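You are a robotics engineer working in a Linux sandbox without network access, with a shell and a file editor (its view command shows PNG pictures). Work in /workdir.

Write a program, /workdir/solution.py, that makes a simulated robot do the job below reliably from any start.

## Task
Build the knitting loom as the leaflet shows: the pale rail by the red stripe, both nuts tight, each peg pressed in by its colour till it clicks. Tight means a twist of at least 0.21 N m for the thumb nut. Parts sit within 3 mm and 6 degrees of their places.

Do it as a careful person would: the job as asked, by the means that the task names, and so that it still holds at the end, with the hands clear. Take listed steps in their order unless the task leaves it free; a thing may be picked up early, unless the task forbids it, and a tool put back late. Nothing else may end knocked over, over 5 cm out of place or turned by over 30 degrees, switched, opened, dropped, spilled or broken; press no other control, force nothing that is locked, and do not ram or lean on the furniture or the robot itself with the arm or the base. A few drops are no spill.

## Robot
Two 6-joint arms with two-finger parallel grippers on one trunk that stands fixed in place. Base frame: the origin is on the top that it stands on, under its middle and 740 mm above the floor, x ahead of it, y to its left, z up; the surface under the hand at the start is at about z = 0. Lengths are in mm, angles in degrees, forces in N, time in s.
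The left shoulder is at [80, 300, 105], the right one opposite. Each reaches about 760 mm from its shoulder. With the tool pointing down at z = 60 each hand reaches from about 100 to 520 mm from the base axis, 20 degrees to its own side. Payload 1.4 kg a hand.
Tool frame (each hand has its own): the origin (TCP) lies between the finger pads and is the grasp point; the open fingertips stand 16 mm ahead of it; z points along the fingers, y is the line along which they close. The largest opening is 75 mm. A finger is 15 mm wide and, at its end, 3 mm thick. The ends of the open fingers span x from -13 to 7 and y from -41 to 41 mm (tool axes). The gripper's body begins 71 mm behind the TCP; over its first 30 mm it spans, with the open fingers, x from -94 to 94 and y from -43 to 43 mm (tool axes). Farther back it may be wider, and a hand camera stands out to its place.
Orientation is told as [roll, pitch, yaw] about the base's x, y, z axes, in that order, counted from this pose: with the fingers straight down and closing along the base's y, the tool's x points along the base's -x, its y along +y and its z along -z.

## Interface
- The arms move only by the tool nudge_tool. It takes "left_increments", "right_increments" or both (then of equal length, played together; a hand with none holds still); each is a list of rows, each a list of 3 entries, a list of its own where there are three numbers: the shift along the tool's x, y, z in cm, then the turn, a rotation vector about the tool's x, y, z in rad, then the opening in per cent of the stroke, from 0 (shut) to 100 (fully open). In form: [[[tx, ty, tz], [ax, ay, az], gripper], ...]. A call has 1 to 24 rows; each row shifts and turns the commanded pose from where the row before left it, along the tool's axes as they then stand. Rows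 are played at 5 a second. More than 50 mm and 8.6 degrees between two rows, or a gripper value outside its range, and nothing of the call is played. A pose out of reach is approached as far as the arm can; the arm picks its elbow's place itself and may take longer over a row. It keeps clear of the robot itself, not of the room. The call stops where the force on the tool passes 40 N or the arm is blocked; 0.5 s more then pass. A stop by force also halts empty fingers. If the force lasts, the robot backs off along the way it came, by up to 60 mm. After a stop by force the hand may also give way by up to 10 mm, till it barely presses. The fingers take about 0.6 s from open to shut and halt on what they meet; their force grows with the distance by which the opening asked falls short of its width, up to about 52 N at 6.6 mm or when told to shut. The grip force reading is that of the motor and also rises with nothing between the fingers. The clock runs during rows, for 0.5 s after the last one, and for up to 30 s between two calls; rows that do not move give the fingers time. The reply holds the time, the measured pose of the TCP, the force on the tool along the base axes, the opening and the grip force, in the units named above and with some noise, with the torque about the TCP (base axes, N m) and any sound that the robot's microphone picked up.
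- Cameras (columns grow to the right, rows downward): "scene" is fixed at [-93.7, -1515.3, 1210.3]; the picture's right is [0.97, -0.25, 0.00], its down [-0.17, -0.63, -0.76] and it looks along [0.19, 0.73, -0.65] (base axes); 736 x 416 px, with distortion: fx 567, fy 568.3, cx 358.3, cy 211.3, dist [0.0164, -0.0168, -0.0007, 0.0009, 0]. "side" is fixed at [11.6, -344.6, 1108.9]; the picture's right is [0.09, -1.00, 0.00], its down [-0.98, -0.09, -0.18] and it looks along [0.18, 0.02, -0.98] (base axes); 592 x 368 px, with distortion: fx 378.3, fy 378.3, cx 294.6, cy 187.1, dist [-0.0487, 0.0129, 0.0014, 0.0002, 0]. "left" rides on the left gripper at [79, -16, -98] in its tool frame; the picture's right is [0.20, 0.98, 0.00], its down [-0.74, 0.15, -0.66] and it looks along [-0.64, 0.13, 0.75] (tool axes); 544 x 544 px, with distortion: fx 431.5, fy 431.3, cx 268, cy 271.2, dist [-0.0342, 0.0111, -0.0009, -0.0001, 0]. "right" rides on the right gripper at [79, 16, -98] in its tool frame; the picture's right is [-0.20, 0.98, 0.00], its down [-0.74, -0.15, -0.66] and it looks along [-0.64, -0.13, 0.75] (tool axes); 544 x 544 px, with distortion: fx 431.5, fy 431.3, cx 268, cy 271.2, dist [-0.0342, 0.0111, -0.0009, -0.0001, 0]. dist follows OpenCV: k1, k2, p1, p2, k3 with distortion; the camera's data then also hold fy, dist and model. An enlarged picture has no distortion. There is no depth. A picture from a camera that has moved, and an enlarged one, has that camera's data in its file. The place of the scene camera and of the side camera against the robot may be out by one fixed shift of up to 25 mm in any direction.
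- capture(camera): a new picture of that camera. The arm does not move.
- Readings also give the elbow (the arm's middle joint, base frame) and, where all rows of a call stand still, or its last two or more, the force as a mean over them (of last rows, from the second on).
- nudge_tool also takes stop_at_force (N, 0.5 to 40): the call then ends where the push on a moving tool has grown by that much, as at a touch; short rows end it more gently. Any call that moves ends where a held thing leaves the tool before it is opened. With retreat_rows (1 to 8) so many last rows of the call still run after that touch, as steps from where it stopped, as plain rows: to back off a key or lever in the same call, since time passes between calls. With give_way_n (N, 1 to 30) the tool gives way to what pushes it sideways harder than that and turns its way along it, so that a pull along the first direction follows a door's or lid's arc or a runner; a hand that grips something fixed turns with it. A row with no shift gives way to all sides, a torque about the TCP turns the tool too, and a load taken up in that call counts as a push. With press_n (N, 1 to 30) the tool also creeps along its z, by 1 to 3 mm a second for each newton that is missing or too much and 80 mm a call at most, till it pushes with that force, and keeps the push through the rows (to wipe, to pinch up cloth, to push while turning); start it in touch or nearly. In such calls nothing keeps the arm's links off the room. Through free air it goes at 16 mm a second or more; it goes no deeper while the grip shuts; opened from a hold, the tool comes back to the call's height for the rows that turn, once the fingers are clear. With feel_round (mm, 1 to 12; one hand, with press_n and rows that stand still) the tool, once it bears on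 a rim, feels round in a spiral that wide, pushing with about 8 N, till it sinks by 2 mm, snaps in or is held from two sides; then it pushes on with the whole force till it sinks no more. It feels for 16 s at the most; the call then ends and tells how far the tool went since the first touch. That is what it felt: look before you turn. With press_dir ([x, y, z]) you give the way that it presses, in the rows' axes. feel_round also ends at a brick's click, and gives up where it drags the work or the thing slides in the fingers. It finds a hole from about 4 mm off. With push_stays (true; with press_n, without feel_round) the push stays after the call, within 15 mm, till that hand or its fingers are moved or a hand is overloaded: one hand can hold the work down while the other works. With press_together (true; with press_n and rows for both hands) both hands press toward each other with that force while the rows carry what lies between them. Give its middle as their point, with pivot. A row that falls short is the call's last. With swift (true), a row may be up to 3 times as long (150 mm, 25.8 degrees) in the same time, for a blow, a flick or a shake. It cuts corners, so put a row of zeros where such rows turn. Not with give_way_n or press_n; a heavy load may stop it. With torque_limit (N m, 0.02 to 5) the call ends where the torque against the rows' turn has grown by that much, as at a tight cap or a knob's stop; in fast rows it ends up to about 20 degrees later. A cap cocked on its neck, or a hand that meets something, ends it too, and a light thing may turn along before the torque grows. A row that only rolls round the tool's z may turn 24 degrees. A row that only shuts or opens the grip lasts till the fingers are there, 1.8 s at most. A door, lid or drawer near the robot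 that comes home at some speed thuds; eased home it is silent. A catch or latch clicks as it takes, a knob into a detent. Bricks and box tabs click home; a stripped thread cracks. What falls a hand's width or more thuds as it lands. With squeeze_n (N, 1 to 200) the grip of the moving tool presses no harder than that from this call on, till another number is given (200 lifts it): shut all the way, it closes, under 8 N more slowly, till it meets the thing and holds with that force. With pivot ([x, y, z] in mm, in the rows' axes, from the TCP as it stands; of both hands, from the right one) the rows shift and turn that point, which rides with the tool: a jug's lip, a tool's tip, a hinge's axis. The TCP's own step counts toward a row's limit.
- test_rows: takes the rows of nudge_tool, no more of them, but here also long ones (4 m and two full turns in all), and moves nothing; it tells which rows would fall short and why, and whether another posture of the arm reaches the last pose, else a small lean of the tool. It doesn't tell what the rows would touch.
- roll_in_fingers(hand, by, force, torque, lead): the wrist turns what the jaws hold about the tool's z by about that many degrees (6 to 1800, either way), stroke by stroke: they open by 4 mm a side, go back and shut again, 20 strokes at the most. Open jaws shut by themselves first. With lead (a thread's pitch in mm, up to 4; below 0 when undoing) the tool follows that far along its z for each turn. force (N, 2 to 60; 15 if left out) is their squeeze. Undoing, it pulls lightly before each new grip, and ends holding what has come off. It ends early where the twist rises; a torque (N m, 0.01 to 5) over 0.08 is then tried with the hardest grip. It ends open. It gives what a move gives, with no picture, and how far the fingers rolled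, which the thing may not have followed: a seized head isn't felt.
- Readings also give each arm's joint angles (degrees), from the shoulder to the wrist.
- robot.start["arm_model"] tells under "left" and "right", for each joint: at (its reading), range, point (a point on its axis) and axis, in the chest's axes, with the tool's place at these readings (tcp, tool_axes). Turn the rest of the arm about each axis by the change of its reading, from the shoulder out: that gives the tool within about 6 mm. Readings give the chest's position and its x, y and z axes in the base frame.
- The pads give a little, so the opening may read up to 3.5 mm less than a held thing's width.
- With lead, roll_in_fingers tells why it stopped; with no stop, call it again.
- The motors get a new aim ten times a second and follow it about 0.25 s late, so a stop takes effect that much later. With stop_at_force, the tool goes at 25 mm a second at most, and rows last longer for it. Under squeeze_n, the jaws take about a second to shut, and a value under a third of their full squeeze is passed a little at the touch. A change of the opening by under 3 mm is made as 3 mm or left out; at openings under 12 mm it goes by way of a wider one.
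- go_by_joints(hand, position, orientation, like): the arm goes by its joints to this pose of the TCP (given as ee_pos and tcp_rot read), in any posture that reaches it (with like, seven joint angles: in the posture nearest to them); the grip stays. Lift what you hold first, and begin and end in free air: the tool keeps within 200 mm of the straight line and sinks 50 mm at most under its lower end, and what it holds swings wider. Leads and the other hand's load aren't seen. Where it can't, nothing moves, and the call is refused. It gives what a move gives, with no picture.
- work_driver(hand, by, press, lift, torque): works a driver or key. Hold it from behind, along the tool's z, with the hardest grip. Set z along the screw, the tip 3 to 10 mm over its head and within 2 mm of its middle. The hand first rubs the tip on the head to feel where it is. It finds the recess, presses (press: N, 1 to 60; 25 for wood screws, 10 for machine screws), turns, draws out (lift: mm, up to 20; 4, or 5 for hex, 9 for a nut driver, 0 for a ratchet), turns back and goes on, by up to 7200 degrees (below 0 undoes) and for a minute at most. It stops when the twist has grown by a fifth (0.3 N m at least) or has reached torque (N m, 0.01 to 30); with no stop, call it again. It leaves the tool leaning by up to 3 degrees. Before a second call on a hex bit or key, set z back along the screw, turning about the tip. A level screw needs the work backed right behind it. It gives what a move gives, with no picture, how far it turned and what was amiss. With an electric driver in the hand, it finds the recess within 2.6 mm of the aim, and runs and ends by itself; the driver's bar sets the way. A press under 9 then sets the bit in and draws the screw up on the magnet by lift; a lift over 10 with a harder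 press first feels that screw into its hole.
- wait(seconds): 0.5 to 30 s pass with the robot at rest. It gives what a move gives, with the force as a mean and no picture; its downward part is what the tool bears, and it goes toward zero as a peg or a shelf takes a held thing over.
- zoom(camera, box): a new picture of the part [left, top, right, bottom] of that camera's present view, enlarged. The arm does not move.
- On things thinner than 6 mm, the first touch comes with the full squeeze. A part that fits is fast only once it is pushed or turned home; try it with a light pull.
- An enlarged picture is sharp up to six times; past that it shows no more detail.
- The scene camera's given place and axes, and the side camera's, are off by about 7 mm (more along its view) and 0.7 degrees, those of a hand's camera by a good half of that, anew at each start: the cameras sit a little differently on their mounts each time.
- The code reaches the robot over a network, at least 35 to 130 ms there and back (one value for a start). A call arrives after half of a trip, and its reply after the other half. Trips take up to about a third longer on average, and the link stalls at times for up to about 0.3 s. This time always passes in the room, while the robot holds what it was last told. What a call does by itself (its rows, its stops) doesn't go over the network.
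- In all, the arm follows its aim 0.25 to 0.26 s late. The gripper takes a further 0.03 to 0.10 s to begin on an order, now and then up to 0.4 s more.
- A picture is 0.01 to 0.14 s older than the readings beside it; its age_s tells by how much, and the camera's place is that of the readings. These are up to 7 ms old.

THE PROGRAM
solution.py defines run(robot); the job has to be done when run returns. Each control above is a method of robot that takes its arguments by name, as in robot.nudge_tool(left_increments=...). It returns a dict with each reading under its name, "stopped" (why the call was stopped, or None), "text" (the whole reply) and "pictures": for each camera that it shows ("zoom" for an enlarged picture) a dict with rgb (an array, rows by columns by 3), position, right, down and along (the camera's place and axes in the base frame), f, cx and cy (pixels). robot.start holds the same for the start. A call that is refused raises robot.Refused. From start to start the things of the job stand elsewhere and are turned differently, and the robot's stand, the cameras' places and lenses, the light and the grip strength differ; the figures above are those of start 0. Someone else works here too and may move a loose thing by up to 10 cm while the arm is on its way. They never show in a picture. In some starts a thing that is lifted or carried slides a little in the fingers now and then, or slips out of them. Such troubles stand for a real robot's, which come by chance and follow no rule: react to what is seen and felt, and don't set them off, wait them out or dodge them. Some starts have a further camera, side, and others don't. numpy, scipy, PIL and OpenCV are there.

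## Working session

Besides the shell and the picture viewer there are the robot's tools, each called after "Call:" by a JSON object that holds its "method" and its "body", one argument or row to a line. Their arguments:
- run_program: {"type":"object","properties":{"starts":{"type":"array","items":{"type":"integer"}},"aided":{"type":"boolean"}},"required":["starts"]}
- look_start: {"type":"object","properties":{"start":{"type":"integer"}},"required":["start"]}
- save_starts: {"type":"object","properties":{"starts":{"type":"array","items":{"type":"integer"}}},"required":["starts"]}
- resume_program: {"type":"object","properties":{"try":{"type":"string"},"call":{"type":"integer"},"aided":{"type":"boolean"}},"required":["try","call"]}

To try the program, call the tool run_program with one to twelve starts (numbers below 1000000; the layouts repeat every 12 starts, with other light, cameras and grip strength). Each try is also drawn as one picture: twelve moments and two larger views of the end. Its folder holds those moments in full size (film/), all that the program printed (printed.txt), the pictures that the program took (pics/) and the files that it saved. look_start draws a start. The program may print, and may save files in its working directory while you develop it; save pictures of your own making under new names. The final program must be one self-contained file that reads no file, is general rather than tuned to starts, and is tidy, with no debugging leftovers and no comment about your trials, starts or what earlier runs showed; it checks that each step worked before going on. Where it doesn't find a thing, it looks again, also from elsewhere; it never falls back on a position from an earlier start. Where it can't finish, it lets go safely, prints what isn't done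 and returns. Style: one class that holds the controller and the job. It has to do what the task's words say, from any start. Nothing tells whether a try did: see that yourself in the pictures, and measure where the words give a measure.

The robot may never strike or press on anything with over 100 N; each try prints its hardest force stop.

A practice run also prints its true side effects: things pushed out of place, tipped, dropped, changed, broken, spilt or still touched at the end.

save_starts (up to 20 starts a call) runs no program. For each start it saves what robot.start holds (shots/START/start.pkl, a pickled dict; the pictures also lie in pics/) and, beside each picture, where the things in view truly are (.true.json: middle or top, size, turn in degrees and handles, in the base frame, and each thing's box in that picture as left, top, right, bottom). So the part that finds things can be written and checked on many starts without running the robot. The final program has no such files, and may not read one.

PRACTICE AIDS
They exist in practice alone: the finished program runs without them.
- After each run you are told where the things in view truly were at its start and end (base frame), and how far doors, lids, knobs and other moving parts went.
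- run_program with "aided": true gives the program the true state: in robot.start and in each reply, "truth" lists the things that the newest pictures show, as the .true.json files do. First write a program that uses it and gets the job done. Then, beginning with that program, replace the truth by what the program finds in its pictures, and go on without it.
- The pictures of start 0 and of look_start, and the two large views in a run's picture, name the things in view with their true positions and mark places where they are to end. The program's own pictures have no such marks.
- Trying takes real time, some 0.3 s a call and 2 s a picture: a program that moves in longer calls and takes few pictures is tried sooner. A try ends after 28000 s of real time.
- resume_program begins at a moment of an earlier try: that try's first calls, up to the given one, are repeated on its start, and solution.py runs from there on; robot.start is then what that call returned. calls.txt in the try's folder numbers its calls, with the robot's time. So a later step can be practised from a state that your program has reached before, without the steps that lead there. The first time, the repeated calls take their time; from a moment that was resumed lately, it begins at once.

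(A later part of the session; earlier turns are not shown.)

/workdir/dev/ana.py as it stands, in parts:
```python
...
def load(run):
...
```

```bash
cd /workdir && cat dev/base.py dev/ana.py dev/t1.py dev/e5.py
```

```text
import numpy as np, pickle, cv2, time, sys, os
from scipy.spatial.transform import Rotation as Rot
np.set_printoptions(precision=2,suppress=True,linewidth=170)
DOWN=np.diag([-1.,1,-1])
def pose(R=np.eye(3),p=(0,0,0)):
    T=np.eye(4);T[:3,:3]=R;T[:3,3]=p;return T
def rv(v): return Rot.from_rotvec(v).as_matrix()
def logR(R): return Rot.from_matrix(R).as_rotvec()
def inv(T): return pose(T[:3,:3].T,-T[:3,:3].T@T[:3,3])
def rpy_pose(p,rpy): return pose(Rot.from_euler('xyz',rpy,degrees=True).as_matrix()@DOWN,p)
def pose_rpy(T): return Rot.from_matrix(T[:3,:3]@DOWN).as_euler('xyz',degrees=True)
def read_pose(r,h='right'): return rpy_pose(r[h+'_ee_pos'],r[h+'_tcp_rot'])
def read_q(r,h='right'): return np.array(r[h+'_joint angles'])[[0,1,3,4,5,6]]
def cam_pose(p): return pose(np.array([p['right'],p['down'],p['along']]).T,p['position'])
class Kin:
    def __init__(s,start,h='right'):
        m=start['arm_model'][h];I=[0,1,3,4,5,6]
        s.q0=np.array(m['at'])[I];s.rng=np.array(m['range'])[I]
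        s.pt=np.array(m['point'])[I]+[0,0,105];s.ax=np.array(m['axis'])[I];s.ax/=np.linalg.norm(s.ax,axis=1)[:,None]
        s.T0=pose(Rot.from_matrix(np.array(m['tool_axes']).T).as_matrix(),np.array(m['tcp'])+[0,0,105])
    def fk(s,q,jac=False):
        T=np.eye(4);A=[];P=[]
        for a,p,d in zip(s.ax,s.pt,np.radians(q-s.q0)):
            A.append(T[:3,:3]@a);P.append(T[:3,:3]@p+T[:3,3])
            R=cv2.Rodrigues(a*d)[0];T=T@pose(R,p-R@p)
        T=T@s.T0
        if not jac: return T
        A=np.array(A);return T,np.vstack([np.cross(A,T[:3,3]-np.array(P)).T,A.T])
    def ik(s,T,q):
        q=np.array(q,float)
        for i in range(60):
            F,J=s.fk(q,True);e=np.r_[T[:3,3]-F[:3,3],200*logR(T[:3,:3]@F[:3,:3].T)]
            if np.linalg.norm(e)<0.005:break
            J=J*np.r_[1,1,1,200,200,200][:,None]
            d=np.degrees(np.linalg.solve(J.T@J+25*np.eye(6),J.T@e));d*=min(1,20/np.abs(d).max())
            q=np.clip(q+d,s.rng[:,0],s.rng[:,1])
        return q,np.linalg.norm(e)
class Log:
    def __init__(s,robot): s._r=robot;s.start=robot.start;s.Refused=robot.Refused;s.log=[('start',{},s._strip(robot.start),time.time())]
    def _strip(s,r):
        r=dict(r);r['pictures']={c:{k:v for k,v in p.items() if k!='rgb'} for c,p in r.get('pictures',{}).items()};return r
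    def __getattr__(s,n):
        def f(**k):
            r=getattr(s._r,n)(**k);s.log.append((n,k,s._strip(r),time.time()));return r
        return f
    def note(s,**k): s.log[-1][2].update(k)
    def save(s): pickle.dump(s.log,open('log.pkl','wb'))
def extra(r):
    return [l for l in r['text'].split('\n') if not l.startswith(('left_','right_','chest','t:','right joints allow'))]
class Arm:
    def __init__(s,robot):
        s.r=robot;s.k=Kin(robot.start);s.last=robot.start;s.cmd=read_pose(robot.start);s.g=100
    def goj(s,T):
        s.last=s.r.go_by_joints(hand='right',position=T[:3,3].tolist(),orientation=pose_rpy(T).tolist());s.cmd=T.copy();s.r.note(cmd=s.cmd);return s.last
    def rows(s,Ts,**k):
        rows=[]
        for T in Ts:
            D=inv(s.cmd)@T;rows.append([(D[:3,3]/10).tolist(),logR(D[:3,:3]).tolist(),s.g]);s.cmd=T.copy()
        for i in range(0,len(rows),24):
            s.last=s.r.nudge_tool(right_increments=rows[i:i+24],**k)
            if extra(s.last): print(extra(s.last))
        s.r.note(cmd=s.cmd);return s.last
    def move(s,T,step=25,**k):
        A=s.cmd.copy();d=T[:3,3]-A[:3,3];w=logR(T[:3,:3]@A[:3,:3].T)
        n=int(max(1,np.ceil(np.linalg.norm(d)/step),np.ceil(np.linalg.norm(w)/0.13)))
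        return s.rows([pose(rv(w*t)@A[:3,:3],A[:3,3]+d*t) for t in np.arange(1,n+1)/n],**k)
    def by(s,d,**k): return s.move(pose(p=d)@s.cmd,**k)
def project(p,X):
    T=inv(cam_pose(p));X=np.atleast_2d(X)@T[:3,:3].T+T[:3,3]
    return X[:,:2]/X[:,2:]*p['f']+[p['cx'],p['cy']]
def zoom_at(robot,cam,X,half):
    p=robot.start['pictures'][cam];u=project(p,np.array(X,float))[0];h=half*p['f']/np.linalg.norm(p['position']-X)
    H,W=p['rgb'].shape[:2]
    b=[int(max(0,u[0]-h)),int(max(0,u[1]-h)),int(min(W,u[0]+h)),int(min(H,u[1]+h))]
    return robot.zoom(camera=cam,box=b)
import sys,glob,json,os
sys.path.insert(0,'/workdir/dev');sys.path.insert(0,'/workdir')
from base import *
from mont import mont
def load(run):
    log=pickle.load(open(f'/workdir/runs/{run}/log.pkl','rb'))
    files=sorted([f for f in glob.glob(f'/workdir/runs/{run}/pics/*.png') if not os.path.basename(f).startswith('000_')],key=lambda f:int(os.path.basename(f).split('_')[0]))
    V=[];last=log[0][2];i=0
    for n,k,r,t in log[1:]:
        if 'right_ee_pos' in r: last=r
        for c,p in r['pictures'].items():
            p=dict(p);p['file']=files[i];i+=1;p['cam']=k.get('camera');p['r']=last;V.append(p)
    return log,V
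def img(v): return cv2.imread(v['file'])
def Kof(p): return np.array([[p['f'],0,p['cx']],[0,p.get('fy',p['f']),p['cy']],[0,0,1]])
def norm(p,uv): return cv2.undistortPoints(np.array(uv,float).reshape(-1,1,2),Kof(p),np.array(p.get('dist',[0]*5),float)).reshape(-1,2)
def proj(p,C,X):
    T=inv(C);Y=np.atleast_2d(X)@T[:3,:3].T+T[:3,3]
    return cv2.projectPoints(Y,np.zeros(3),np.zeros(3),Kof(p),np.array(p.get('dist',[0]*5),float))[0].reshape(-1,2)
def holes(im):
    g=cv2.GaussianBlur(im[...,2].astype(np.float32),(0,0),0.7)
    out=[]
    for ks in (15,25,41):
        bg=cv2.morphologyEx(g,cv2.MORPH_CLOSE,cv2.getStructuringElement(cv2.MORPH_ELLIPSE,(ks,ks)))
        for th in (0.8,0.65):
            m=(g<th*bg).astype(np.uint8)
            for c in cv2.findContours(m,cv2.RETR_LIST,cv2.CHAIN_APPROX_NONE)[0]:
                if len(c)<12 or cv2.contourArea(c,True)>0: continue
                (x,y),(a,b),t=cv2.fitEllipse(c)
                if a<3 or b>45 or a/b<0.4 or any(np.hypot(x-o[0],y-o[1])<5 for o in out):continue
                ang=np.linspace(0,2*np.pi,32,endpoint=False);t=np.radians(t);R=np.array([[np.cos(t),-np.sin(t)],[np.sin(t),np.cos(t)]])
                P=np.c_[(a+1)/2*np.cos(ang),(b+1)/2*np.sin(ang)]@R.T;N=P/np.linalg.norm(P,axis=1)[:,None];P+=[x,y]
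                s=np.arange(-3,3.01,.25);S=(P[:,None]+s[None,:,None]*N[:,None]).astype(np.float32)
                if S.min()<0 or S.max()>im.shape[0]-1: continue
                pr=cv2.remap(g,S[...,0],S[...,1],cv2.INTER_CUBIC);d=np.gradient(pr,axis=1)
                w=np.maximum(d-0.6*d.max(1,keepdims=True),0)+1e-9;E=P+N*((w*s).sum(1)/w.sum(1))[:,None]
                (x,y),(a,b),t=cv2.fitEllipse(E.astype(np.float32));t=np.radians(t);R=np.array([[np.cos(t),-np.sin(t)],[np.sin(t),np.cos(t)]])
                e=(np.linalg.norm((E-[x,y])@R/[a/2,b/2],axis=1)-1)*(a+b)/4
                if e.std()<0.22 and (pr[:,-1]/pr[:,4]).min()>1.15: out.append((x,y,a,b))
    return np.array(out).reshape(-1,4)
import ana,sys,time
exec(open('../src/a_geo.py').read()+open('../src/b_vis.py').read())
def mkview(v,grey=None):
    p=dict(v);p['rgb']=ana.img(v)[...,::-1].copy()
    w=developed(p,grey_of(p['rgb']) if grey is None else grey);w.camera=ana.cam_pose(v);w.camera[:3,:3]=Rotation.from_matrix(w.camera[:3,:3]).as_matrix();w.holes=holes_in(w)
    w.hand=thing('hand',ana.read_pose(v['r']),hand_shape(v['r']['right_width']));return w
def draw(w,fits):
    im=np.clip(w.rgb[...,::-1]*255,0,255).astype(np.uint8).copy()
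    for f in fits:
        if f.count:
            for u,g in zip(project(w,f.points),f.good): cv2.circle(im,(int(u[0]*8),int(u[1]*8)),9,(0,255,0) if g else (255,0,255),-1,cv2.LINE_AA,3)
    return im
if __name__=='__main__':
    ims=[]
    for s,i in [(0,0),(0,3),(1,9),(6,9),(10,15),(11,3),(7,8),(5,1),(8,17)]:
        log,V=ana.load(f'009_start{s}');w=mkview(V[i]);t=time.time()
        h=fit(w,w.hand,[],spread(3,3,.4,.4));w.hand.pose=h.pose;F=[h];o=[('hand',h.count,round(h.share,2))]
        for k in COUNT:
            for f in detect(w,k,[w.hand],spread(4,5,3,3)): F.append(f);o.append((k,f.count,round(f.share,2)))
        print(s,i,round(time.time()-t,1),' '.join(f'{a}:{b}:{c}' for a,b,c in o));ims.append(draw(w,F))
    ana.mont(ims,'../v/a.png',3)
def run(robot):
    robot=Log(robot)
    try: main(robot)
    finally: robot.save()
def polar(az,r,z,tilt=0,roll=0,side=0):
    Rz=rv([0,0,np.radians(az)])
    return pose(Rz@rv([0,-np.radians(tilt),0])@rv([np.radians(side),0,0])@rv([0,0,np.radians(roll)])@DOWN,np.array([60,-300,0])+Rz@[r,0,z])
def main(robot):
    a=Arm(robot);k=a.k
    q=read_q(a.last)
    a.goj(polar(q[0],230,190,10))
    q=read_q(a.last)
    P=[polar(az,150,185,4) for az in (15,45,75)]+[polar(az,290,235,22) for az in (85,60,35)]+[polar(az,220,215,14) for az in (75,45,15,-15,-45,-75)]
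    P+=[polar(az,290,235,22) for az in (-55,-25)]+[polar(az,150,185,4) for az in (-75,-45,-15)]
    P+=[polar(az,r,z,t,ro,s) for az,r,z,t,ro,s in [(-15,230,160,2,-80,0),(0,220,130,2,-45,0),(25,220,130,2,45,0),(35,250,160,2,80,0),(25,200,150,25,0,0),(25,220,150,2,0,25),(35,220,150,2,0,-25)]]
    for T in P:
        q1,e=k.ik(T,q)
        if e>0.1: print('unreach',T[:3,3],e)
        n=int(max(2,np.ceil(np.abs(q1-q).sum()/8)))
        a.rows([k.fk(q+(q1-q)*t) for t in np.arange(1,n+1)/n]+[k.fk(q1)]*2);q=q1
        r=robot.capture(camera='right')
```

View /workdir/start0/pics/000_side.png

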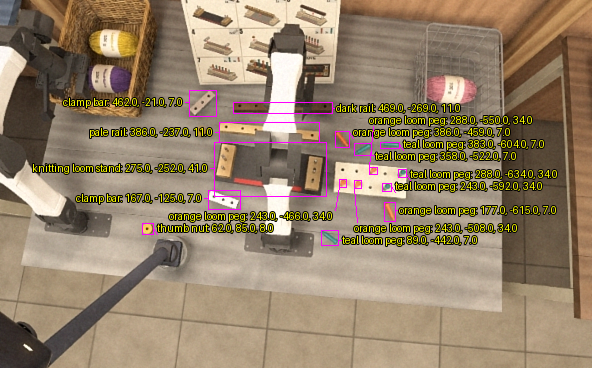

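View /workdir/start0/pics/000_scene.png

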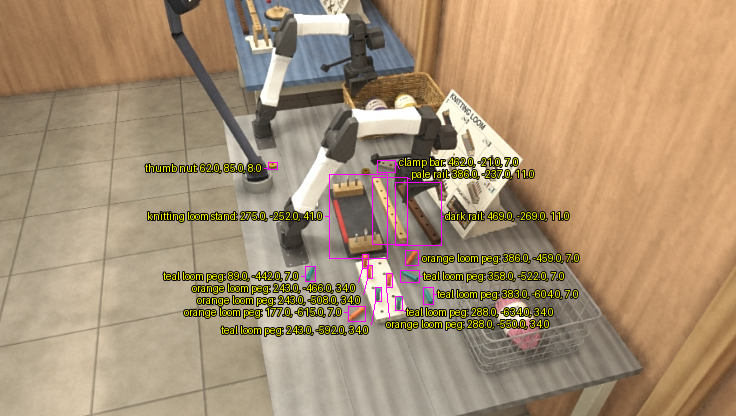

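```bash
cd /workdir && cat dev/ba2.py dev/ba4.py truth.py mont.py; python3 - <<'E'
import pickle,json
s=pickle.load(open('shots/0/start.pkl','rb'))
print(s.keys()); print(json.dumps(s['arm_model']['right']))
print(open('shots/0/pics/000_side.true.json').read()[:3000])
E
```

```text
from ana import *
from scipy.optimize import least_squares
from scipy.sparse import lil_matrix
def se(x): return pose(rv(x[3:]),x[:3])
def stripe(im):
    f=im.astype(np.float32)+1;return ((f[...,2]>2.0*f[...,1])&(f[...,0]>0.75*f[...,1])&(f[...,2]>120)).astype(np.uint8)
names=['sw0','sw1','sl','sz','bx0','bx1','by','bz','hl','hw','hz','e','p','bp']
D0=np.array([-54,-42,100,4,110,150,50,30,105,45,20,130,40,28.])
O0=np.array([[280,-250,-90],[380,-236,-94],[441,-377,-89],[349,47,79],[141,-136,-32],[265.5,-550,90],[285,22,0]],float)
def world(D,O):
    d=dict(zip(names,D));T=[pose(rv([0,0,np.radians(o[2])]),[o[0],o[1],0]) for o in O]
    ap=lambda T,X:np.array(X,float)@T[:3,:3].T+T[:3,3]
    rl=[[s,0,22] for s in (-d['e'],-2*d['p'],-d['p'],0,d['p'],2*d['p'],d['e'])];bl=[[s*d['bp'],0,14] for s in(-1,0,1)]
    L=np.vstack([ap(T[1],rl),ap(T[2],rl),ap(T[3],bl),ap(T[4],bl),ap(T[6],[[0,0,15]]),ap(T[5],[[84,22.5,d['hz']],[84,-22.5,d['hz']],[0,22.5,d['hz']],[-42,22.5,d['hz']],[-84,22.5,d['hz']]])])
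    E=[];K=[]
    def rect(T,x0,x1,y0,y1,z,kind):
        c=ap(T,[[x0,y0,z],[x1,y0,z],[x1,y1,z],[x0,y1,z]])
        for i in range(4):E.append([c[i],c[(i+1)%4]]);K.append(kind)
    rect(T[0],-d['sl'],d['sl'],d['sw0'],d['sw1'],d['sz'],0)
    rect(T[0],d['bx0'],d['bx1'],-d['by'],d['by'],d['bz'],1);rect(T[0],-d['bx1'],-d['bx0'],-d['by'],d['by'],d['bz'],1)
    rect(T[0],d['bx0'],d['bx1'],-d['by'],d['by'],d['sz'],2);rect(T[0],-d['bx1'],-d['bx0'],-d['by'],d['by'],d['sz'],2)
    for i in(1,2):rect(T[i],-150,150,-13,13,22,1);rect(T[i],-150,150,-13,13,0,2)
    for i in(3,4):rect(T[i],-44,44,-13,13,14,1)
    rect(T[5],-d['hl'],d['hl'],-d['hw'],d['hw'],d['hz'],0)
    return L,np.array(E),np.array(K)
def grip_mask():
    m=np.zeros((544,544),np.uint8)
    cv2.fillPoly(m,[np.array([[0,390],[150,210],[180,230],[195,435],[280,435],[290,480],[440,470],[385,220],[390,165],[544,280],[544,544],[0,544]])],1);return m
GM=grip_mask()
def edges(v,C,E,K,rng):
    im=cv2.GaussianBlur(img(v).astype(np.float32),(0,0),0.7);obs=[]
    for i,((A,B),k) in enumerate(zip(E,K)):
        n=np.cross(B-A,[0,0,1]);face=n@(C[:3,3]-A)/np.linalg.norm(n)/np.linalg.norm(C[:3,3]-A)
        if (k==1 and face>-0.03) or (k==2 and face<0.15):continue
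        N=int(np.linalg.norm(B-A)/8)+2;X=A+(B-A)*np.linspace(0.15 if N<8 else 0.05,0.85 if N<8 else .95,N)[:,None]
        Y=(X-C[:3,3])@C[:3,:3];ok=(Y[:,2]>50)&(np.abs(Y[:,:2]).max(1)<0.7*Y[:,2])
        if not ok.any():continue
        X=X[ok];u=proj(v,C,X);t=proj(v,C,X+(B-A)*1e-3)-u;t/=np.linalg.norm(t,axis=1)[:,None];nn=t[:,::-1]*[1,-1]
        ok=(u.min(1)>6)&(u.max(1)<537);u=u[ok];nn=nn[ok];ok=GM[u[:,1].astype(int),u[:,0].astype(int)]==0;u=u[ok];nn=nn[ok]
        if len(u)==0:continue
        s=np.arange(-rng,rng+.01,.25);S=(u[:,None]+s[None,:,None]*nn[:,None]).astype(np.float32)
        pr=cv2.remap(im,S[...,0],S[...,1],cv2.INTER_CUBIC,borderMode=cv2.BORDER_REPLICATE);g=np.linalg.norm(np.gradient(pr,axis=1),axis=2)*4
        j=g.argmax(1);w=np.maximum(g-0.6*g.max(1,keepdims=True),0)*(np.abs(s[None]-s[j][:,None])<2)+1e-9;o=(w*s).sum(1)/w.sum(1)
        ok=(g.max(1)>12)&(np.abs(o)<rng-1)
        if ok.any():
            for x in norm(v,(u+nn*o[:,None])[ok]):obs.append([i,*x])
    return np.array(obs).reshape(-1,3)
def res(v,C,L,E):
    r=[]
    if len(v['m']):
        Y=(L[v['m'][:,0].astype(int)]-C[:3,3])@C[:3,:3];r.append(((Y[:,:2]/Y[:,2:]-v['m'][:,1:])*431*2).ravel())
    if len(v['e']):
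        Y=(E[v['e'][:,0].astype(int)]-C[:3,3])@C[:3,:3];l=np.cross(Y[:,0],Y[:,1]);r.append(((l[:,:2]*v['e'][:,1:]).sum(1)+l[:,2])/np.linalg.norm(l[:,:2],axis=1)*431)
    return np.concatenate(r) if r else np.zeros(0)
def match(v,C,L,tol):
    if len(v['h'])==0: return np.zeros((0,3))
    Y=(L-C[:3,3])@C[:3,:3];u=Y[:,:2]/np.maximum(Y[:,2:],1);h=norm(v,v['h'][:,:2]);d=np.linalg.norm(u[:,None]-h[None],axis=2)*431
    return np.array([[d[:,j].argmin(),*h[j]] for j in range(len(h)) if d[:,j].min()<tol]).reshape(-1,3)
if __name__=='__main__':
  for run in sys.argv[1:]:
    st,V,_=pickle.load(open(run+'.pk','rb'));k=Kin(st);L,E,K=world(D0,O0);V=[v for v in V if len(v['h'])>=2]
    M=inv(read_pose(st))@cam_pose(st['pictures']['right']);M[:3,:3]=Rot.from_matrix(M[:3,:3]).as_matrix()
    rng=np.random.default_rng(0)
    for v in V:
        v['q']=k.ik(cam_pose(v)@inv(M),read_q(v['r']))[0];T,J=k.fk(v['q'],True);C=T@M
        dq=rng.normal(size=(20000,6))*[1.5,.7,.7,1.5,1.2,1.2]+[0,0,0,2,0,0];tw=np.radians(dq)@J.T
        X=L[None]-tw[:,None,:3]-np.cross(tw[:,None,3:],L[None]-T[:3,3]);Y=(X-C[:3,3])@C[:3,:3];u=Y[...,:2]/np.maximum(Y[...,2:],1);h=norm(v,v['h'][:,:2])
        sc=sum(np.exp(-(np.linalg.norm(u-x,axis=2).min(1)*431/5)**2) for x in h)-0.02*((dq-[0,0,0,2,0,0])**2).sum(1)
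        v['dq']=dq[sc.argmax()];v['m']=match(v,k.fk(v['q']+v['dq'])@M,L,7);v['e']=[]
    V=[v for v in V if len(v['m'])>=2]
    x=np.r_[np.zeros(6+len(D0)+O0.size),np.concatenate([v['dq'] for v in V])];n0=6+len(D0)+O0.size
    def un(x): return M@se(x[:6]*[1,1,1,.01,.01,.01]),D0+x[6:6+len(D0)],O0+x[6+len(D0):n0].reshape(-1,3),x[n0:].reshape(-1,6)
    def fun(x,parts=False):
        Mx,D,O,dq=un(x);L,E,K=world(D,O)
        r=[np.r_[x[:6]/[3,3,3,.7,.7,.7]*.3,x[6:6+len(D0)]*.1,x[6+len(D0):n0]*2]]+[np.r_[res(v,k.fk(v['q']+d)@Mx,L,E),d*.15] for v,d in zip(V,dq)]
        return r if parts else np.concatenate(r)
    for it,rg in enumerate([0,10,7,4,3]):
        Mx,D,O,dq=un(x);L,E,K=world(D,O)
        if rg:
            for v,d in zip(V,dq):C=k.fk(v['q']+d)@Mx;v['e']=edges(v,C,E,K,rg);v['m']=match(v,C,L,5)
        r=fun(x,True);S=lil_matrix((sum(map(len,r)),len(x)));S[:,:n0]=1;o=len(r[0])
        for i,ri in enumerate(r[1:]):S[o:o+len(ri),n0+6*i:n0+6*i+6]=1;o+=len(ri)
        from scipy.optimize._numdiff import approx_derivative
        for j in range(6):
            f=fun(x);J=approx_derivative(fun,x,method='2-point',sparsity=S,abs_step=1e-5).toarray();w=1/(1+(f/(max(rg,3)/4))**2);w[:n0]=1
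            H=J.T@(J*w[:,None]);x=x-np.linalg.solve(H,J.T@(w*f))
        print(it,len(f),np.median(np.abs(f)))
    Mx,D,O,dq=un(x);print(dict(zip(names,D.round(2).tolist())));print(O.ravel(),x[:6]);sd=np.sqrt(np.diag(np.linalg.inv(H[n0:,n0:]))).reshape(-1,6)*.5
    for v,d,s in zip(V,dq,sd): v['dq']=d;v['sd']=s;print(v['file'][-13:-10],v['q'].round(0),d,s.max().round(2),len(v['m']),len(v['e']))
    pickle.dump((st,V,Mx,D,O),open(run+'.fit','wb'))
from ba2 import *
def frames(k,q):
    T=np.eye(4);F=[]
    for a,p,d in zip(k.ax,k.pt,np.radians(q-k.q0)):
        F.append(T@pose(p=p));R=cv2.Rodrigues(a*d)[0];T=T@pose(R,p-R@p)
    return F+[T@k.T0]
def regress(k,v):
    q=v['q'];F=frames(k,q);T,J=k.fk(q,True);P=T[:3,3];A={};J=J*np.pi/180
    for i,f in enumerate(F):
        for j in range(3):
            a=f[:3,j];A[f't{i}{"xyz"[j]}']=np.r_[a,0,0,0]*3;A[f'r{i}{"xyz"[j]}']=np.r_[np.cross(a,P-f[:3,3]),a]*np.pi/180
    coms=[(1,1.2,(F[1][:3,3]+F[2][:3,3])/2),(2,1.0,(F[2][:3,3]+F[3][:3,3])/2),(3,.45,(F[3][:3,3]+F[4][:3,3])/2),(4,.4,F[5][:3,3]),(5,.6,(T@[-44,0,-90,1])[:3])]
    for j in range(6):
        A[f'o{j}']=J[:,j];A[f's{j}']=J[:,j]*(q[j]-[0,0,95,80,90,0][j])/57
        A[f'c{j}']=J[:,j]*(np.cos(np.radians(q[j]-[0,0,95,80,90,0][j]))-1)
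        tau=sum(np.cross(c-F[j][:3,3],[0,0,-9.8*m])@J[3:,j]*57.3e-3 for l,m,c in coms if l>=j)
        A[f'g{j}']=J[:,j]*tau*(.3 if j<3 else 1);A[f'b{j}']=J[:,j]*v['dir'][j];A[f'p{j}']=J[:,j]*np.tanh(tau/0.1)
    return A
def prep(run):
    st,V,Mx,D,O=pickle.load(open(run+'.fit','rb'));k=Kin(st);L,E,K=world(D,O)
    M=inv(read_pose(st))@cam_pose(st['pictures']['right']);M[:3,:3]=Rot.from_matrix(M[:3,:3]).as_matrix()
    _,VA=load(run);d=np.zeros(6);qp=read_q(st);dirs={}
    for v in VA: q=read_q(v['r']);d=np.clip(d+(q-qp)/0.3,-1,1);qp=q;dirs[v['file']]=d
    for v in V:
        v['dir']=dirs[v['file']];T=k.fk(v['q']);U=k.fk(v['q']+v['dq'])@Mx@inv(M)
        v['y']=np.r_[(U-T)[:3,3],logR(U[:3,:3]@T[:3,:3].T)]
        f=lambda x:res(v,pose(rv(x[3:])@U[:3,:3],U[:3,3]+x[:3])@M,L,E)
        r0=f(np.zeros(6));J=np.array([(f(e*1e-5)-r0)/1e-5 for e in np.eye(6)]).T/np.sqrt(1+(r0/.75)**2)[:,None]
        Cv=np.linalg.inv(J.T@J/0.4**2+np.eye(6)*1e-6)+np.diag([.25**2]*3+[.001**2]*3);v['W']=np.linalg.cholesky(np.linalg.inv(Cv)).T;v['A']=regress(k,v)
    return V
def fit(V,keys,show=False):
    A=np.vstack([v['W']@np.array([v['A'][n] for n in keys]).T for v in V]);y=np.concatenate([v['W']@v['y'] for v in V])
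    x=np.linalg.solve(A.T@A+np.eye(len(keys))*.1,A.T@y)
    if show:
        print(dict(zip(keys,x.round(2).tolist())))
        R=np.array([(v['y']-np.array([v['A'][n] for n in keys]).T@x)*[1,1,1,57,57,57] for v in V if v['sd'].max()<.2]);print('rms',R.std(0),'max',np.abs(R).max(0))
    return np.sqrt(np.mean((A@x-y)**2))
if __name__=='__main__':
  for run in sys.argv[1:]:
    V=prep(run);keys=[f'o{j}' for j in range(5)]+[a+'6'+b for a in 'tr' for b in 'xyz'];print(fit(V,keys,True))
    for i in range(10):
        s=sorted((fit(V,keys+[n]),n) for n in V[0]['A'] if n not in keys);keys.append(s[0][1]);print([(round(float(a),2),b) for a,b in s[:4]])
        if i in(2,5,9):fit(V,keys,True)
import json,glob
def things(i):
    out={}
    for f in glob.glob(f'shots/{i}/pics/*.true.json'):
        for t in json.load(open(f))['things']:
            out[(t['name'],tuple(t.get('centre',t.get('top',[]))))]=t
    return sorted(out.values(),key=lambda t:t['name'])
if __name__=='__main__':
    for i in range(13):
        print('==',i)
        for t in things(i):
            if i<2 or 'peg' not in t['name']:
                print(' ',t['name'],t.get('centre'),t['size'] if i==0 else '',t['yaw'],t['tilt'],{k:v for k,v in t.items() if k not in('name','centre','size','yaw','tilt','box','foot_top_z')} or '',end=';')
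        print()
import sys,cv2,numpy as np
def mont(files,out,cols=3,size=None,rot=False,label=True):
    ims=[]
    for f in files:
        im=cv2.imread(f) if isinstance(f,str) else f
        if rot: im=im[::-1,::-1].copy()
        if size: s=size/max(im.shape[:2]); im=cv2.resize(im,None,fx=s,fy=s,interpolation=cv2.INTER_AREA if s<1 else cv2.INTER_CUBIC)
        if label and isinstance(f,str):
            cv2.putText(im,f.split('/')[-1][:-4],(3,14),0,0.5,(0,0,0),3);cv2.putText(im,f.split('/')[-1][:-4],(3,14),0,0.5,(0,255,255),1)
        ims.append(im)
    h=max(i.shape[0] for i in ims); w=max(i.shape[1] for i in ims)
    cols=min(cols,len(ims))
    rows=(len(ims)+cols-1)//cols
    M=np.zeros((rows*h,cols*w,3),np.uint8)
    for k,i in enumerate(ims):
        M[k//cols*h:k//cols*h+i.shape[0],k%cols*w:k%cols*w+i.shape[1]]=i
    cv2.imwrite(out,M)
if __name__=='__main__':
    a=sys.argv[1:]
    rot='-r' in a
    a=[x for x in a if x!='-r']
    mont(a[3:],a[0],int(a[1]),int(a[2]) or None,rot)
dict_keys(['stopped', 'text', 't', 'left_ee_pos', 'left_tcp_rot', 'left_force', 'left_torque', 'left_width', 'left_gripper_force', 'left_joint angles', 'left_elbow', 'right_ee_pos', 'right_tcp_rot', 'right_force', 'right_torque', 'right_width', 'right_gripper_force', 'right_joint angles', 'right_elbow', 'chest position', 'chest axes', 'pictures', 'arm_model'])
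{"at": [0.22, 24.81, 0.0, 72.87, 81.87, 89.56, 0.72], "range": [[-148.0, 173.0], [-88.0, 118.0], [0.0, 0.0], [2.0, 175.0], [-88.0, 88.0], [2.0, 178.0], [-118.0, 118.0]], "point": [[60.0, -300.0, -40.9], [80.0, -299.9, 0.0], [80.0, -299.9, 0.0], [190.8, -299.5, 239.7], [441.6, -298.5, 266.4], [481.7, -298.4, 192.7], [442.5, -298.3, 157.1]], "axis": [[0.0, 0.0, 1.0], [-0.0038, 1.0, 0.0], [0.0, 0.0, 0.0], [-0.0038, 1.0, 0.0], [-0.0038, 1.0, 0.0], [-1.0, -0.0038, -0.0078], [0.0077, 0.0076, -0.9999]], "slides": [false, false, false, false, false, false, false], "tcp": [399.5, -296.9, 25.7], "tool_axes": [[-0.9999, 0.0087, -0.0077], [0.0087, 0.9999, 0.0077], [0.0077, 0.0076, -0.9999]]}
{"time_s": 0.0, "things": [{"name": "knitting loom stand", "centre": [275.0, -252.0, 41.0], "size": [320.0, 120.0, 82.0], "yaw": -93.0, "tilt": 0, "foot_top_z": [0.0, 82.0], "box": [214, 142, 326, 196]}, {"name": "pale rail", "centre": [386.0, -237.0, 11.0], "size": [300.0, 26.0, 22.0], "yaw": -91.0, "tilt": 0, "foot_top_z": [0.0, 22.0], "box": [219, 122, 319, 142]}, {"name": "dark rail", "centre": [469.0, -269.0, 11.0], "size": [300.0, 26.0, 22.0], "yaw": -85.0, "tilt": 0, "foot_top_z": [0.0, 22.0], "box": [233, 102, 332, 113]}, {"name": "clamp bar", "centre": [167.0, -125.0, 7.0], "size": [26.0, 88.0, 14.0], "yaw": -14.0, "tilt": 0, "foot_top_z": [0.0, 14.0], "box": [208, 190, 240, 209]}, {"name": "clamp bar", "centre": [462.0, -21.0, 7.0], "size": [26.0, 88.0, 14.0], "yaw": -128.0, "tilt": 0, "foot_top_z": [0.0, 14.0], "box": [189, 90, 216, 116]}, {"name": "orange loom peg", "centre": [243.0, -466.0, 34.0], "size": [16.0, 16.0, 56.0], "yaw": 90.0, "tilt": 0, "foot_top_z": [6.0, 62.0], "box": [339, 179, 346, 187]}, {"name": "teal loom peg", "centre": [358.0, -522.0, 7.0], "size": [16.0, 16.0,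 56.0], "yaw": 126.0, "tilt": 87, "foot_top_z": [-2.0, 16.0], "box": [354, 143, 371, 155]}, {"name": "orange loom peg", "centre": [243.0, -508.0, 34.0], "size": [16.0, 16.0, 56.0], "yaw": 90.0, "tilt": 0, "foot_top_z": [6.0, 62.0], "box": [354, 180, 361, 188]}, {"name": "teal loom peg", "centre": [383.0, -604.0, 7.0], "size": [16.0, 16.0, 56.0], "yaw": 90.0, "tilt": 87, "foot_top_z": [-2.0, 16.0], "box": [380, 142, 399, 148]}, {"name": "orange loom peg", "centre": [177.0, -615.0, 7.0], "size": [16.0, 16.0, 56.0], "yaw": -78.0, "tilt": 87, "foot_top_z": [-4.0, 17.0], "box": [384, 202, 395, 221]}, {"name": "teal loom peg", "centre": [89.0, -442.0, 7.0], "size": [16.0, 16.0, 56.0], "yaw": -14.0, "tilt": 87, "foot_top_z": [-4.0, 17.0], "box": [321, 230, 338, 245]}, {"name": "orange loom peg", "centre": [386.0, -459.0, 7.0], "size": [16.0, 16.0, 56.0], "yaw": -137.0, "tilt": 87, "foot_top_z": [-2.0, 16.0], "box": [335, 131, 349, 147]}, {"name": "teal loom peg", "centre": [288.0, -634.0, 34.0], "size": [16.0, 16.0, 56.0], "yaw": 90.0, "tilt": 0, "foot_top_z": [6.0, 62.0], "box": [398, 169, 406, 177]}, {"name": "orange loom peg", "centre": [288.0, -550.0, 34.0], "size": [16.0, 16.0, 56.0], "yaw": 90.0, "tilt": 0, "foot_top_z": [6.0, 62.0], "box": [369, 167, 377, 174]}, {"name": "teal loom peg", "centre": [243.0, -592.0, 34.0], "size": [16.0, 16.0, 56.0], "yaw": 90.0, "tilt": 0, "foot_top_z": [6.0, 62.0], "box": [382, 183, 391, 191]}, {"name": "thumb nut", "centre": [62.0, 85.0, 8.0], "size": [30.0, 30.0, 15.0], "yaw": 148.0, "tilt": 0, "foot_top_z": [0.0, 15.0], "box": [142, 223, 153, 234]}]}
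```

```bash
cd /workdir && ls runs/009_start0/pics | head -60 | tr '\n' ' '; python3 mont.py -r v/a.png 6 300 $(ls runs/009_start0/pics/*_right.png | tail -24); cat runs/009_start0/printed.txt | head -20; ls runs/009_start0
```

```text
000_left.json 000_left.png 000_right.json 000_right.png 000_scene.json 000_scene.png 000_side.json 000_side.png 003_right.json 003_right.png 006_right.json 006_right.png 008_right.json 008_right.png 010_right.json 010_right.png 013_right.json 013_right.png 015_right.json 015_right.png 017_right.json 017_right.png 020_right.json 020_right.png 022_right.json 022_right.png 024_right.json 024_right.png 027_right.json 027_right.png 029_right.json 029_right.png 031_right.json 031_right.png 034_right.json 034_right.png 036_right.json 036_right.png 039_right.json 039_right.png 041_right.json 041_right.png 044_right.json 044_right.png 046_right.json 046_right.png 049_right.json 049_right.png 051_right.json 051_right.png 054_right.json 054_right.png 056_right.json 056_right.png 059_right.json 059_right.png unreach [ 204.89 -261.18  185.  ] 5.435001712075573
unreach [ 166.07 -193.93  185.  ] 5.435001712075674
unreach [  98.82 -155.11  185.  ] 5.435001712075642
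unreach [  98.82 -444.89  185.  ] 5.435001712075583
unreach [ 166.07 -406.07  185.  ] 5.435001712075597
unreach [ 204.89 -338.82  185.  ] 5.4350017120756595
calls.txt
film
film.png
log.pkl
pics
printed.txt
solution.py
```

View /workdir/v/a.png

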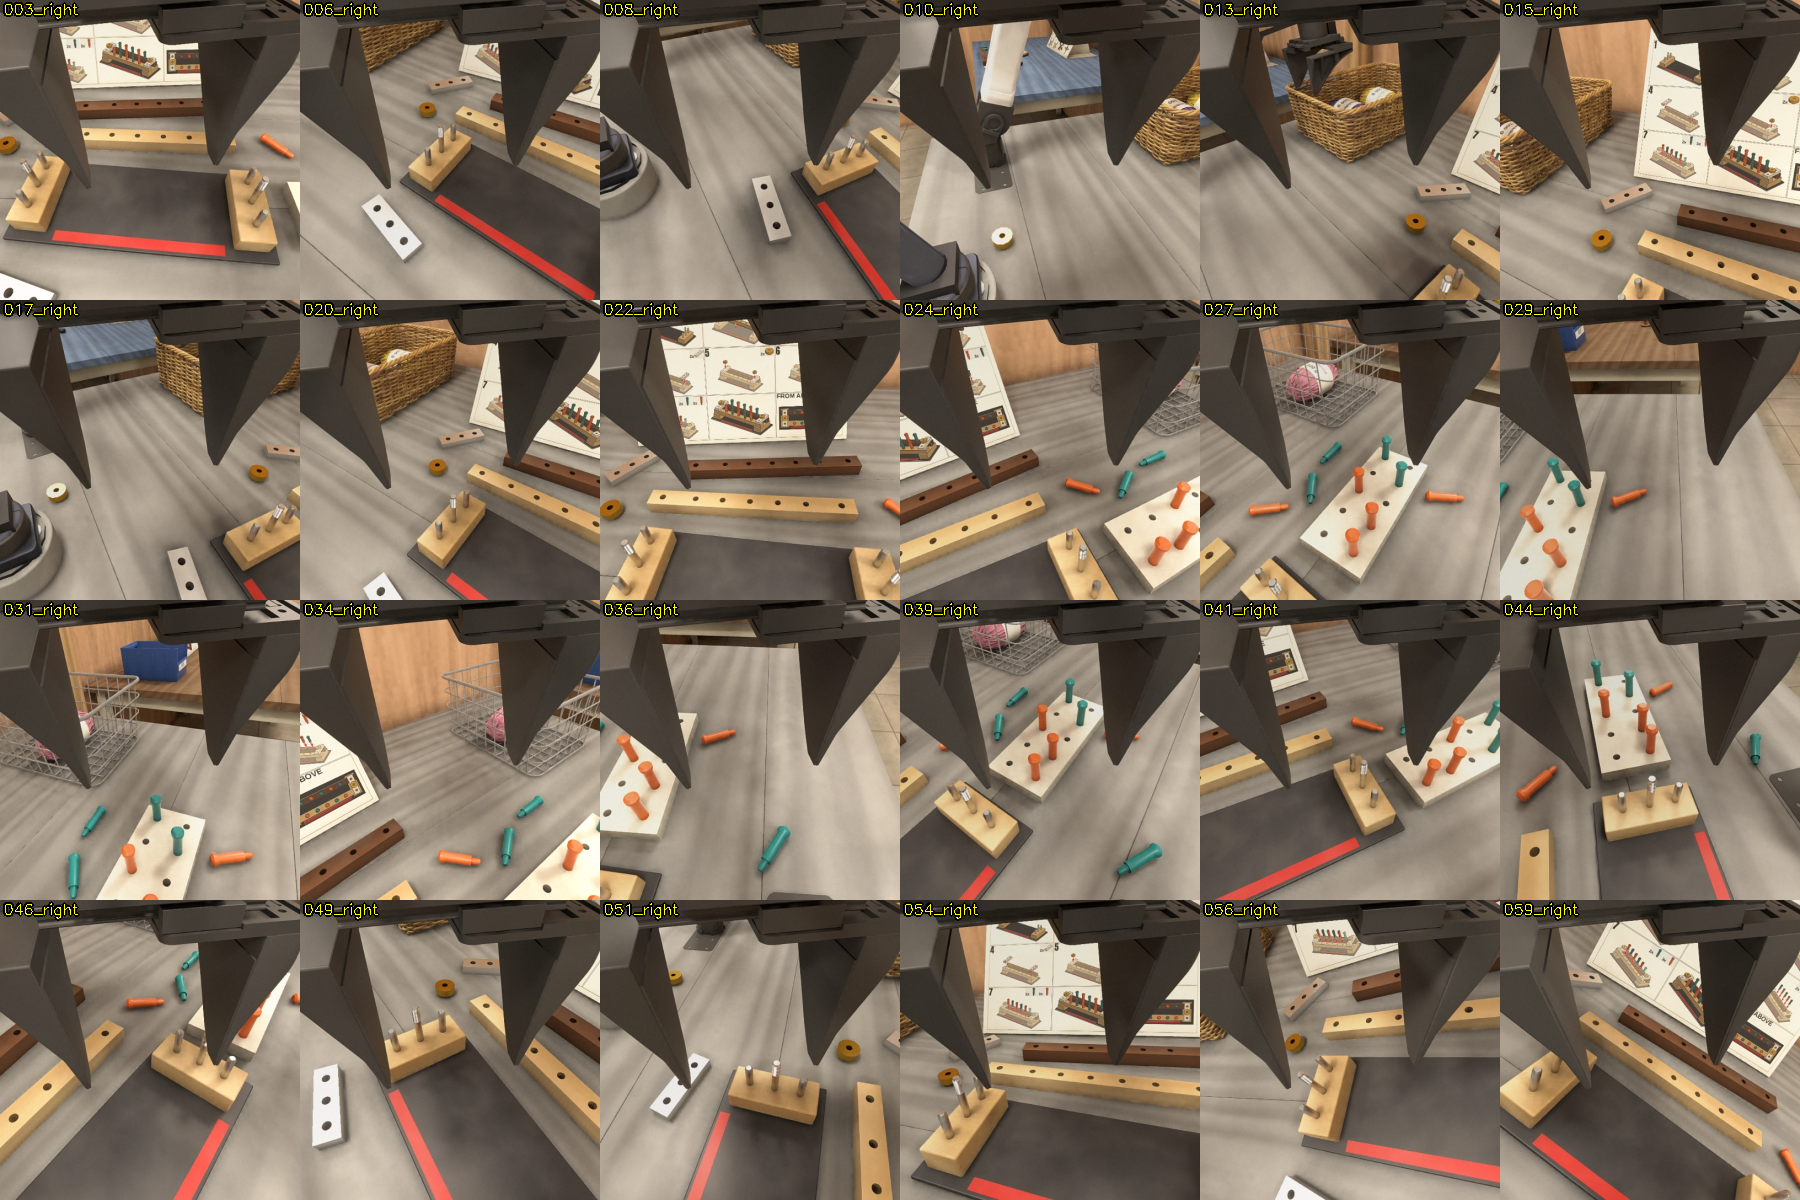

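```bash
cd /workdir && cat dev/e3.py dev/e4.py; head -c 2500 runs/007_start3/printed.txt; echo; head -c 3000 runs/008_start14/printed.txt; cd dev; python3 ba4.py 006_start2 2>&1 | cut -c1-420 | tail -14
```

```text
def run(robot):
    robot=Log(robot)
    try: main(robot)
    finally: robot.save()
def polar(az,r,z,tilt=0,roll=0,side=0):
    Rz=rv([0,0,np.radians(az)])
    return pose(Rz@rv([0,-np.radians(tilt),0])@rv([np.radians(side),0,0])@rv([0,0,np.radians(roll)])@DOWN,np.array([60,-300,0])+Rz@[r,0,z])
def main(robot):
    a=Arm(robot);k=a.k
    a.goj(polar(0,260,160,5))
    q=read_q(a.last)
    def err(T,q):
        P=read_pose(a.last);return k.ik(P,q)[0]-q,(P-T)[:3,3]
    for T in [polar(10,220,130,5),polar(-25,280,130,5),polar(30,250,130,0,80)]:
        a.move(T);q=k.ik(T,q)[0]
        ex=np.array([1,-1,-2,2.5,2,2.]);c=-np.sign(ex)*[.3,.3,.3,.4,.5,.5]
        print('reapproach')
        for i in range(6):
            a.rows([k.fk(q+c+ex*s) for s in (1,1,.66,.33,0,0)]);e,p=err(T,q);print(e,p);c-=e*(1 if i<2 else .5)
        print('down')
        for i in range(1,4):
            T2=pose(p=[0,0,-1.5*i])@T;q2=k.ik(T2,q)[0];a.rows([k.fk(q2+c)]*2);print(*err(T2,q2))
    for j in (3,4,0,2):
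        out=[]
        for i in range(14):
            c[j]-=np.sign(ex[j])*0.05;a.rows([k.fk(q2+c)]*2);out.append(err(T2,q2)[1])
        out=np.array(out);print(j,np.linalg.norm(out-out[0],axis=1))
def run(robot):
    robot=Log(robot)
    try: main(robot)
    finally: robot.save()
def main(robot):
    a=Arm(robot);k=a.k
    a.goj(rpy_pose([300,-250,150],[0,0,0]))
    r=robot.go_by_joints(hand='left',position=[330,150,190],orientation=[0,-62,-90]);print(r['left_joint angles'])
    p=robot.capture(camera='left')['pictures']['left']
    def z(cam,p,X,half):
        u=project(p,np.array(X,float))[0];h=half*p['f']/np.linalg.norm(p['position']-X)
        u=np.clip(u,h,544-h)
        robot.zoom(camera=cam,box=[int(u[0]-h),int(u[1]-h),int(u[0]+h),int(u[1]+h)])
    z('left',p,[310,-250,250],170)
    z('left',p,[310,-250,180],70)
    a.move(rpy_pose([300,-250,150],[0,0,-93]))
    z('left',p,[300,-250,250],170)
    z('left',p,[300,-250,180],80)
    a.g=0;a.rows([a.cmd]*5)
    z('left',p,[300,-250,180],80)
    a.move(rpy_pose([300,-250,150],[0,0,0]))
    z('left',p,[310,-250,200],120)
    a.move(rpy_pose([130,-520,150],[0,0,-60]))
    a.move(rpy_pose([130,-520,90],[0,0,-60]))
    for g in (100,70,45,25,0):
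        a.g=g;a.rows([a.cmd]*5);p=robot.capture(camera='right')['pictures']['right'];print(a.last['right_width'])
    z('right',p,[95,-503,7],40)
reapproach
[-0.2   0.16  0.19  0.05  0.1   0.  ] [-0.76 -1.2  -1.3 ]
[-0.13 -0.08  0.05  0.03 -0.01 -0.13] [-0.26 -0.6   0.1 ]
[ 0.13 -0.09  0.04 -0.15 -0.19  0.13] [0.24 1.2  0.1 ]
[ 0.08  0.05 -0.11  0.06  0.01  0.08] [0.14 0.4  0.3 ]
[ 0.05  0.12 -0.03  0.01  0.11  0.15] [ 0.14 -0.   -0.3 ]
[ 0.08 -0.15  0.27 -0.12 -0.11 -0.12] [-0.76  0.4  -0.6 ]
down
[ 0.05 -0.04  0.06 -0.02 -0.12 -0.25] [-0.26  0.3  -0.1 ]
[-0.05 -0.04 -0.07  0.   -0.12 -0.25] [ 0.24 -0.    0.4 ]
[-0.16  0.03 -0.01 -0.12 -0.13 -0.36] [ 0.64 -0.4  -0.1 ]
reapproach
[-0.22  0.23  0.11  0.16  0.09 -0.12] [-1.57 -0.87 -1.4 ]
[-0.08 -0.23  0.35 -0.32 -0.3   0.02] [ 0.03  0.53 -0.5 ]
[ 0.08  0.33 -0.61  0.47  0.11  0.07] [ 0.63 -0.17  1.1 ]
[ 0.06 -0.23  0.16 -0.03  0.22  0.26] [-0.67  0.13  0.4 ]
[-0.2  -0.03 -0.01  0.04 -0.23 -0.39] [-0.37 -0.47  0.2 ]
[ 0.03  0.05  0.08 -0.13 -0.02 -0.17] [ 0.23 -0.07 -0.6 ]
down
[-0.07  0.1   0.   -0.1  -0.01 -0.17] [ 0.23 -0.57 -0.5 ]
[ 0.    0.09 -0.08 -0.01 -0.02 -0.2 ] [ 0.33 -0.27 -0.1 ]
[-0.05 -0.01  0.17 -0.16 -0.01 -0.15] [-0.17 -0.27 -0.7 ]
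reapproach
[-0.25  0.25  0.    0.15 -0.04 -0.05] [ 0.09 -1.2  -1.  ]
[-0.    0.17 -0.08 -0.06  0.09  0.4 ] [ 0.39  0.1  -0.3 ]
[ 0.17 -0.3   0.2  -0.03 -0.06 -0.33] [-0.91  0.3   0.3 ]
[-0.01 -0.17  0.08 -0.13 -0.03 -0.01] [0.09 0.1  0.3 ]
[ 0.02 -0.08  0.17 -0.09 -0.    0.12] [-0.41 -0.2  -0.4 ]
[ 0.1  -0.02 -0.08  0.13  0.09 -0.3 ] [-0.01  0.1   0.5 ]
down
[-0.05  0.02 -0.17  0.21 -0.13 -0.35] [-0.01  0.1   0.6 ]
[ 0.01  0.05 -0.2   0.21 -0.13 -0.39] [-0.01  0.4   0.6 ]
[-0.01  0.05 -0.2   0.21 -0.13 -0.31] [-0.01  0.3   0.6 ]
3 [0.   0.   0.99 2.28 2.28 2.28 2.28 2.28 2.32 2.32 2.55 2.55 3.28 3.34]
4 [0.   0.   0.3  0.3  0.3  0.79 0.87 1.43 1.43 1.43 1.43 1.43 1.43 1.54]
0 [0.   0.   0.   0.42 0.36 0.36 0.79 0.64 0.64 0.64 1.07 1.07 1.04 1.04]
2 [0.   0.   0.   1.69 1.69 1.69 2.18 2.18 4.06 3.9  3.9  3.64 3.64 4.11]

[5.0, -2.6, 0.0, 103.9, 70.7, 31.3, -76.0]
74.9
52.8
33.8
19.0
0.0
[(2.59, 'r0y'), (3.03, 'g3'), (3.08, 't0z'), (3.08, 't1z')]
{'o0': 0.49, 'o1': 0.75, 'o2': 0.71, 'o3': 2.65, 'o4': 1.27, 't6x': -0.41, 't6y': -1.69, 't6z': -1.74, 'r6x': 0.29, 'r6y': 0.06, 'r6z': -2.51, 't0x': 4.6, 't0y': 1.15, 'r0y': -0.75}
rms [0.86 0.64 0.35 0.14 0.13 0.18] max [2.06 1.41 1.11 0.38 0.36 0.29]
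[(1.99, 'g3'), (2.07, 't0z'), (2.07, 't1z'), (2.29, 'p3')]
[(1.79, 'b0'), (1.86, 'g4'), (1.86, 's4'), (1.87, 'p4')]
[(1.61, 't0z'), (1.61, 't1z'), (1.61, 'g4'), (1.61, 's4')]
{'o0': 0.57, 'o1': 0.85, 'o2': -0.46, 'o3': 3.63, 'o4': 1.27, 't6x': -0.61, 't6y': -1.71, 't6z': -2.05, 'r6x': 0.29, 'r6y': 0.01, 'r6z': -2.46, 't0x': 4.53, 't0y': 1.11, 'r0y': -0.74, 'g3': 0.5, 'b0': -0.12, 't0z': -1.87}
rms [0.31 0.38 0.34 0.1  0.1  0.1 ] max [0.79 1.04 0.86 0.26 0.22 0.2 ]
[(1.53, 'g4'), (1.53, 's4'), (1.54, 'p4'), (1.55, 'b3')]
[(1.46, 'b3'), (1.48, 'p4'), (1.48, 'b2'), (1.49, 'c1')]
[(1.41, 'p4'), (1.43, 't4y'), (1.43, 't1y'), (1.43, 't3y')]
[(1.38, 'r4z'), (1.38, 't4y'), (1.38, 't1y'), (1.38, 't3y')]
{'o0': 0.6, 'o1': 0.9, 'o2': -0.85, 'o3': 3.99, 'o4': 1.26, 't6x': -0.61, 't6y': -1.64, 't6z': -1.33, 'r6x': 0.3, 'r6y': -0.01, 'r6z': -2.14, 't0x': 4.54, 't0y': 1.09, 'r0y': -0.78, 'g3': 0.63, 'b0': -0.12, 't0z': -1.68, 'g4': 10.74, 'b3': -0.06, 'p4': -2.31, 'r4z': 0.29}
rms [0.21 0.36 0.32 0.07 0.09 0.1 ] max [0.48 0.91 0.86 0.17 0.22 0.2 ]
```

```bash
cd /workdir/dev && python3 - <<'E'
import ana
log,V=ana.load('009_start0')
v=V[3];print({k:v[k] for k in v if k!='r'});print(v['r']['text'])
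print([k for k in v['r']])
E
```

```text
{'position': array([  59.8, -120.9,  296.7]), 'right': array([-0.96,  0.27,  0.07]), 'down': array([0.18, 0.43, 0.88]), 'along': array([ 0.21,  0.86, -0.47]), 'f': 431.5, 'cx': 268.0, 'cy': 271.2, 'fy': 431.3, 'dist': array([-0.03,  0.01, -0.  , -0.  ,  0.  ]), 'model': 'radial', 'age_s': 0.023, 'file': '/workdir/runs/009_start0/pics/010_right.png', 'cam': 'right'}
t: 9.8
left_ee_pos: [397.6, 296.2, 148.9]
left_tcp_rot: [-0.5, 0.0, 0.4]
left_force: [0.5, -0.9, 0.6]
left_mean force: [-0.14, 0.11, 0.3]
left_torque: [0.0, -0.02, 0.01]
left_width: 74.9
left_gripper_force: 0.0
left_joint angles: [0.3, 25.5, 0.0, 67.8, 86.7, 89.5, 0.7]
left_elbow: [194.0, 299.1, 343.2]
right_ee_pos: [86.6, -14.2, 234.9]
right_tcp_rot: [-0.4, -21.4, 85.4]
right_force: [-0.5, -3.0, -3.6]
right_mean force: [0.38, -2.93, -3.14]
right_torque: [-0.03, -0.07, 0.02]
right_width: 74.9
right_gripper_force: 0.1
right_joint angles: [84.9, -1.9, 0.0, 80.9, 79.6, 90.3, -0.5]
right_elbow: [61.1, -289.1, 369.0]
right joints allow a turn about the tool's z of: [120.0, -120.0]
chest position: [0.1, -0.0, 105.0]
chest axes: [[1.0, 0.0, 0.0], [0.0, 1.0, 0.0], [0.0, 0.0, 1.0]]
['stopped', 'text', 't', 'left_ee_pos', 'left_tcp_rot', 'left_force', 'left_mean force', 'left_torque', 'left_width', 'left_gripper_force', 'left_joint angles', 'left_elbow', 'right_ee_pos', 'right_tcp_rot', 'right_force', 'right_mean force', 'right_torque', 'right_width', 'right_gripper_force', 'right_joint angles', 'right_elbow', "right joints allow a turn about the tool's z of", 'chest position', 'chest axes', 'truth', 'pictures', 'cmd']
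```

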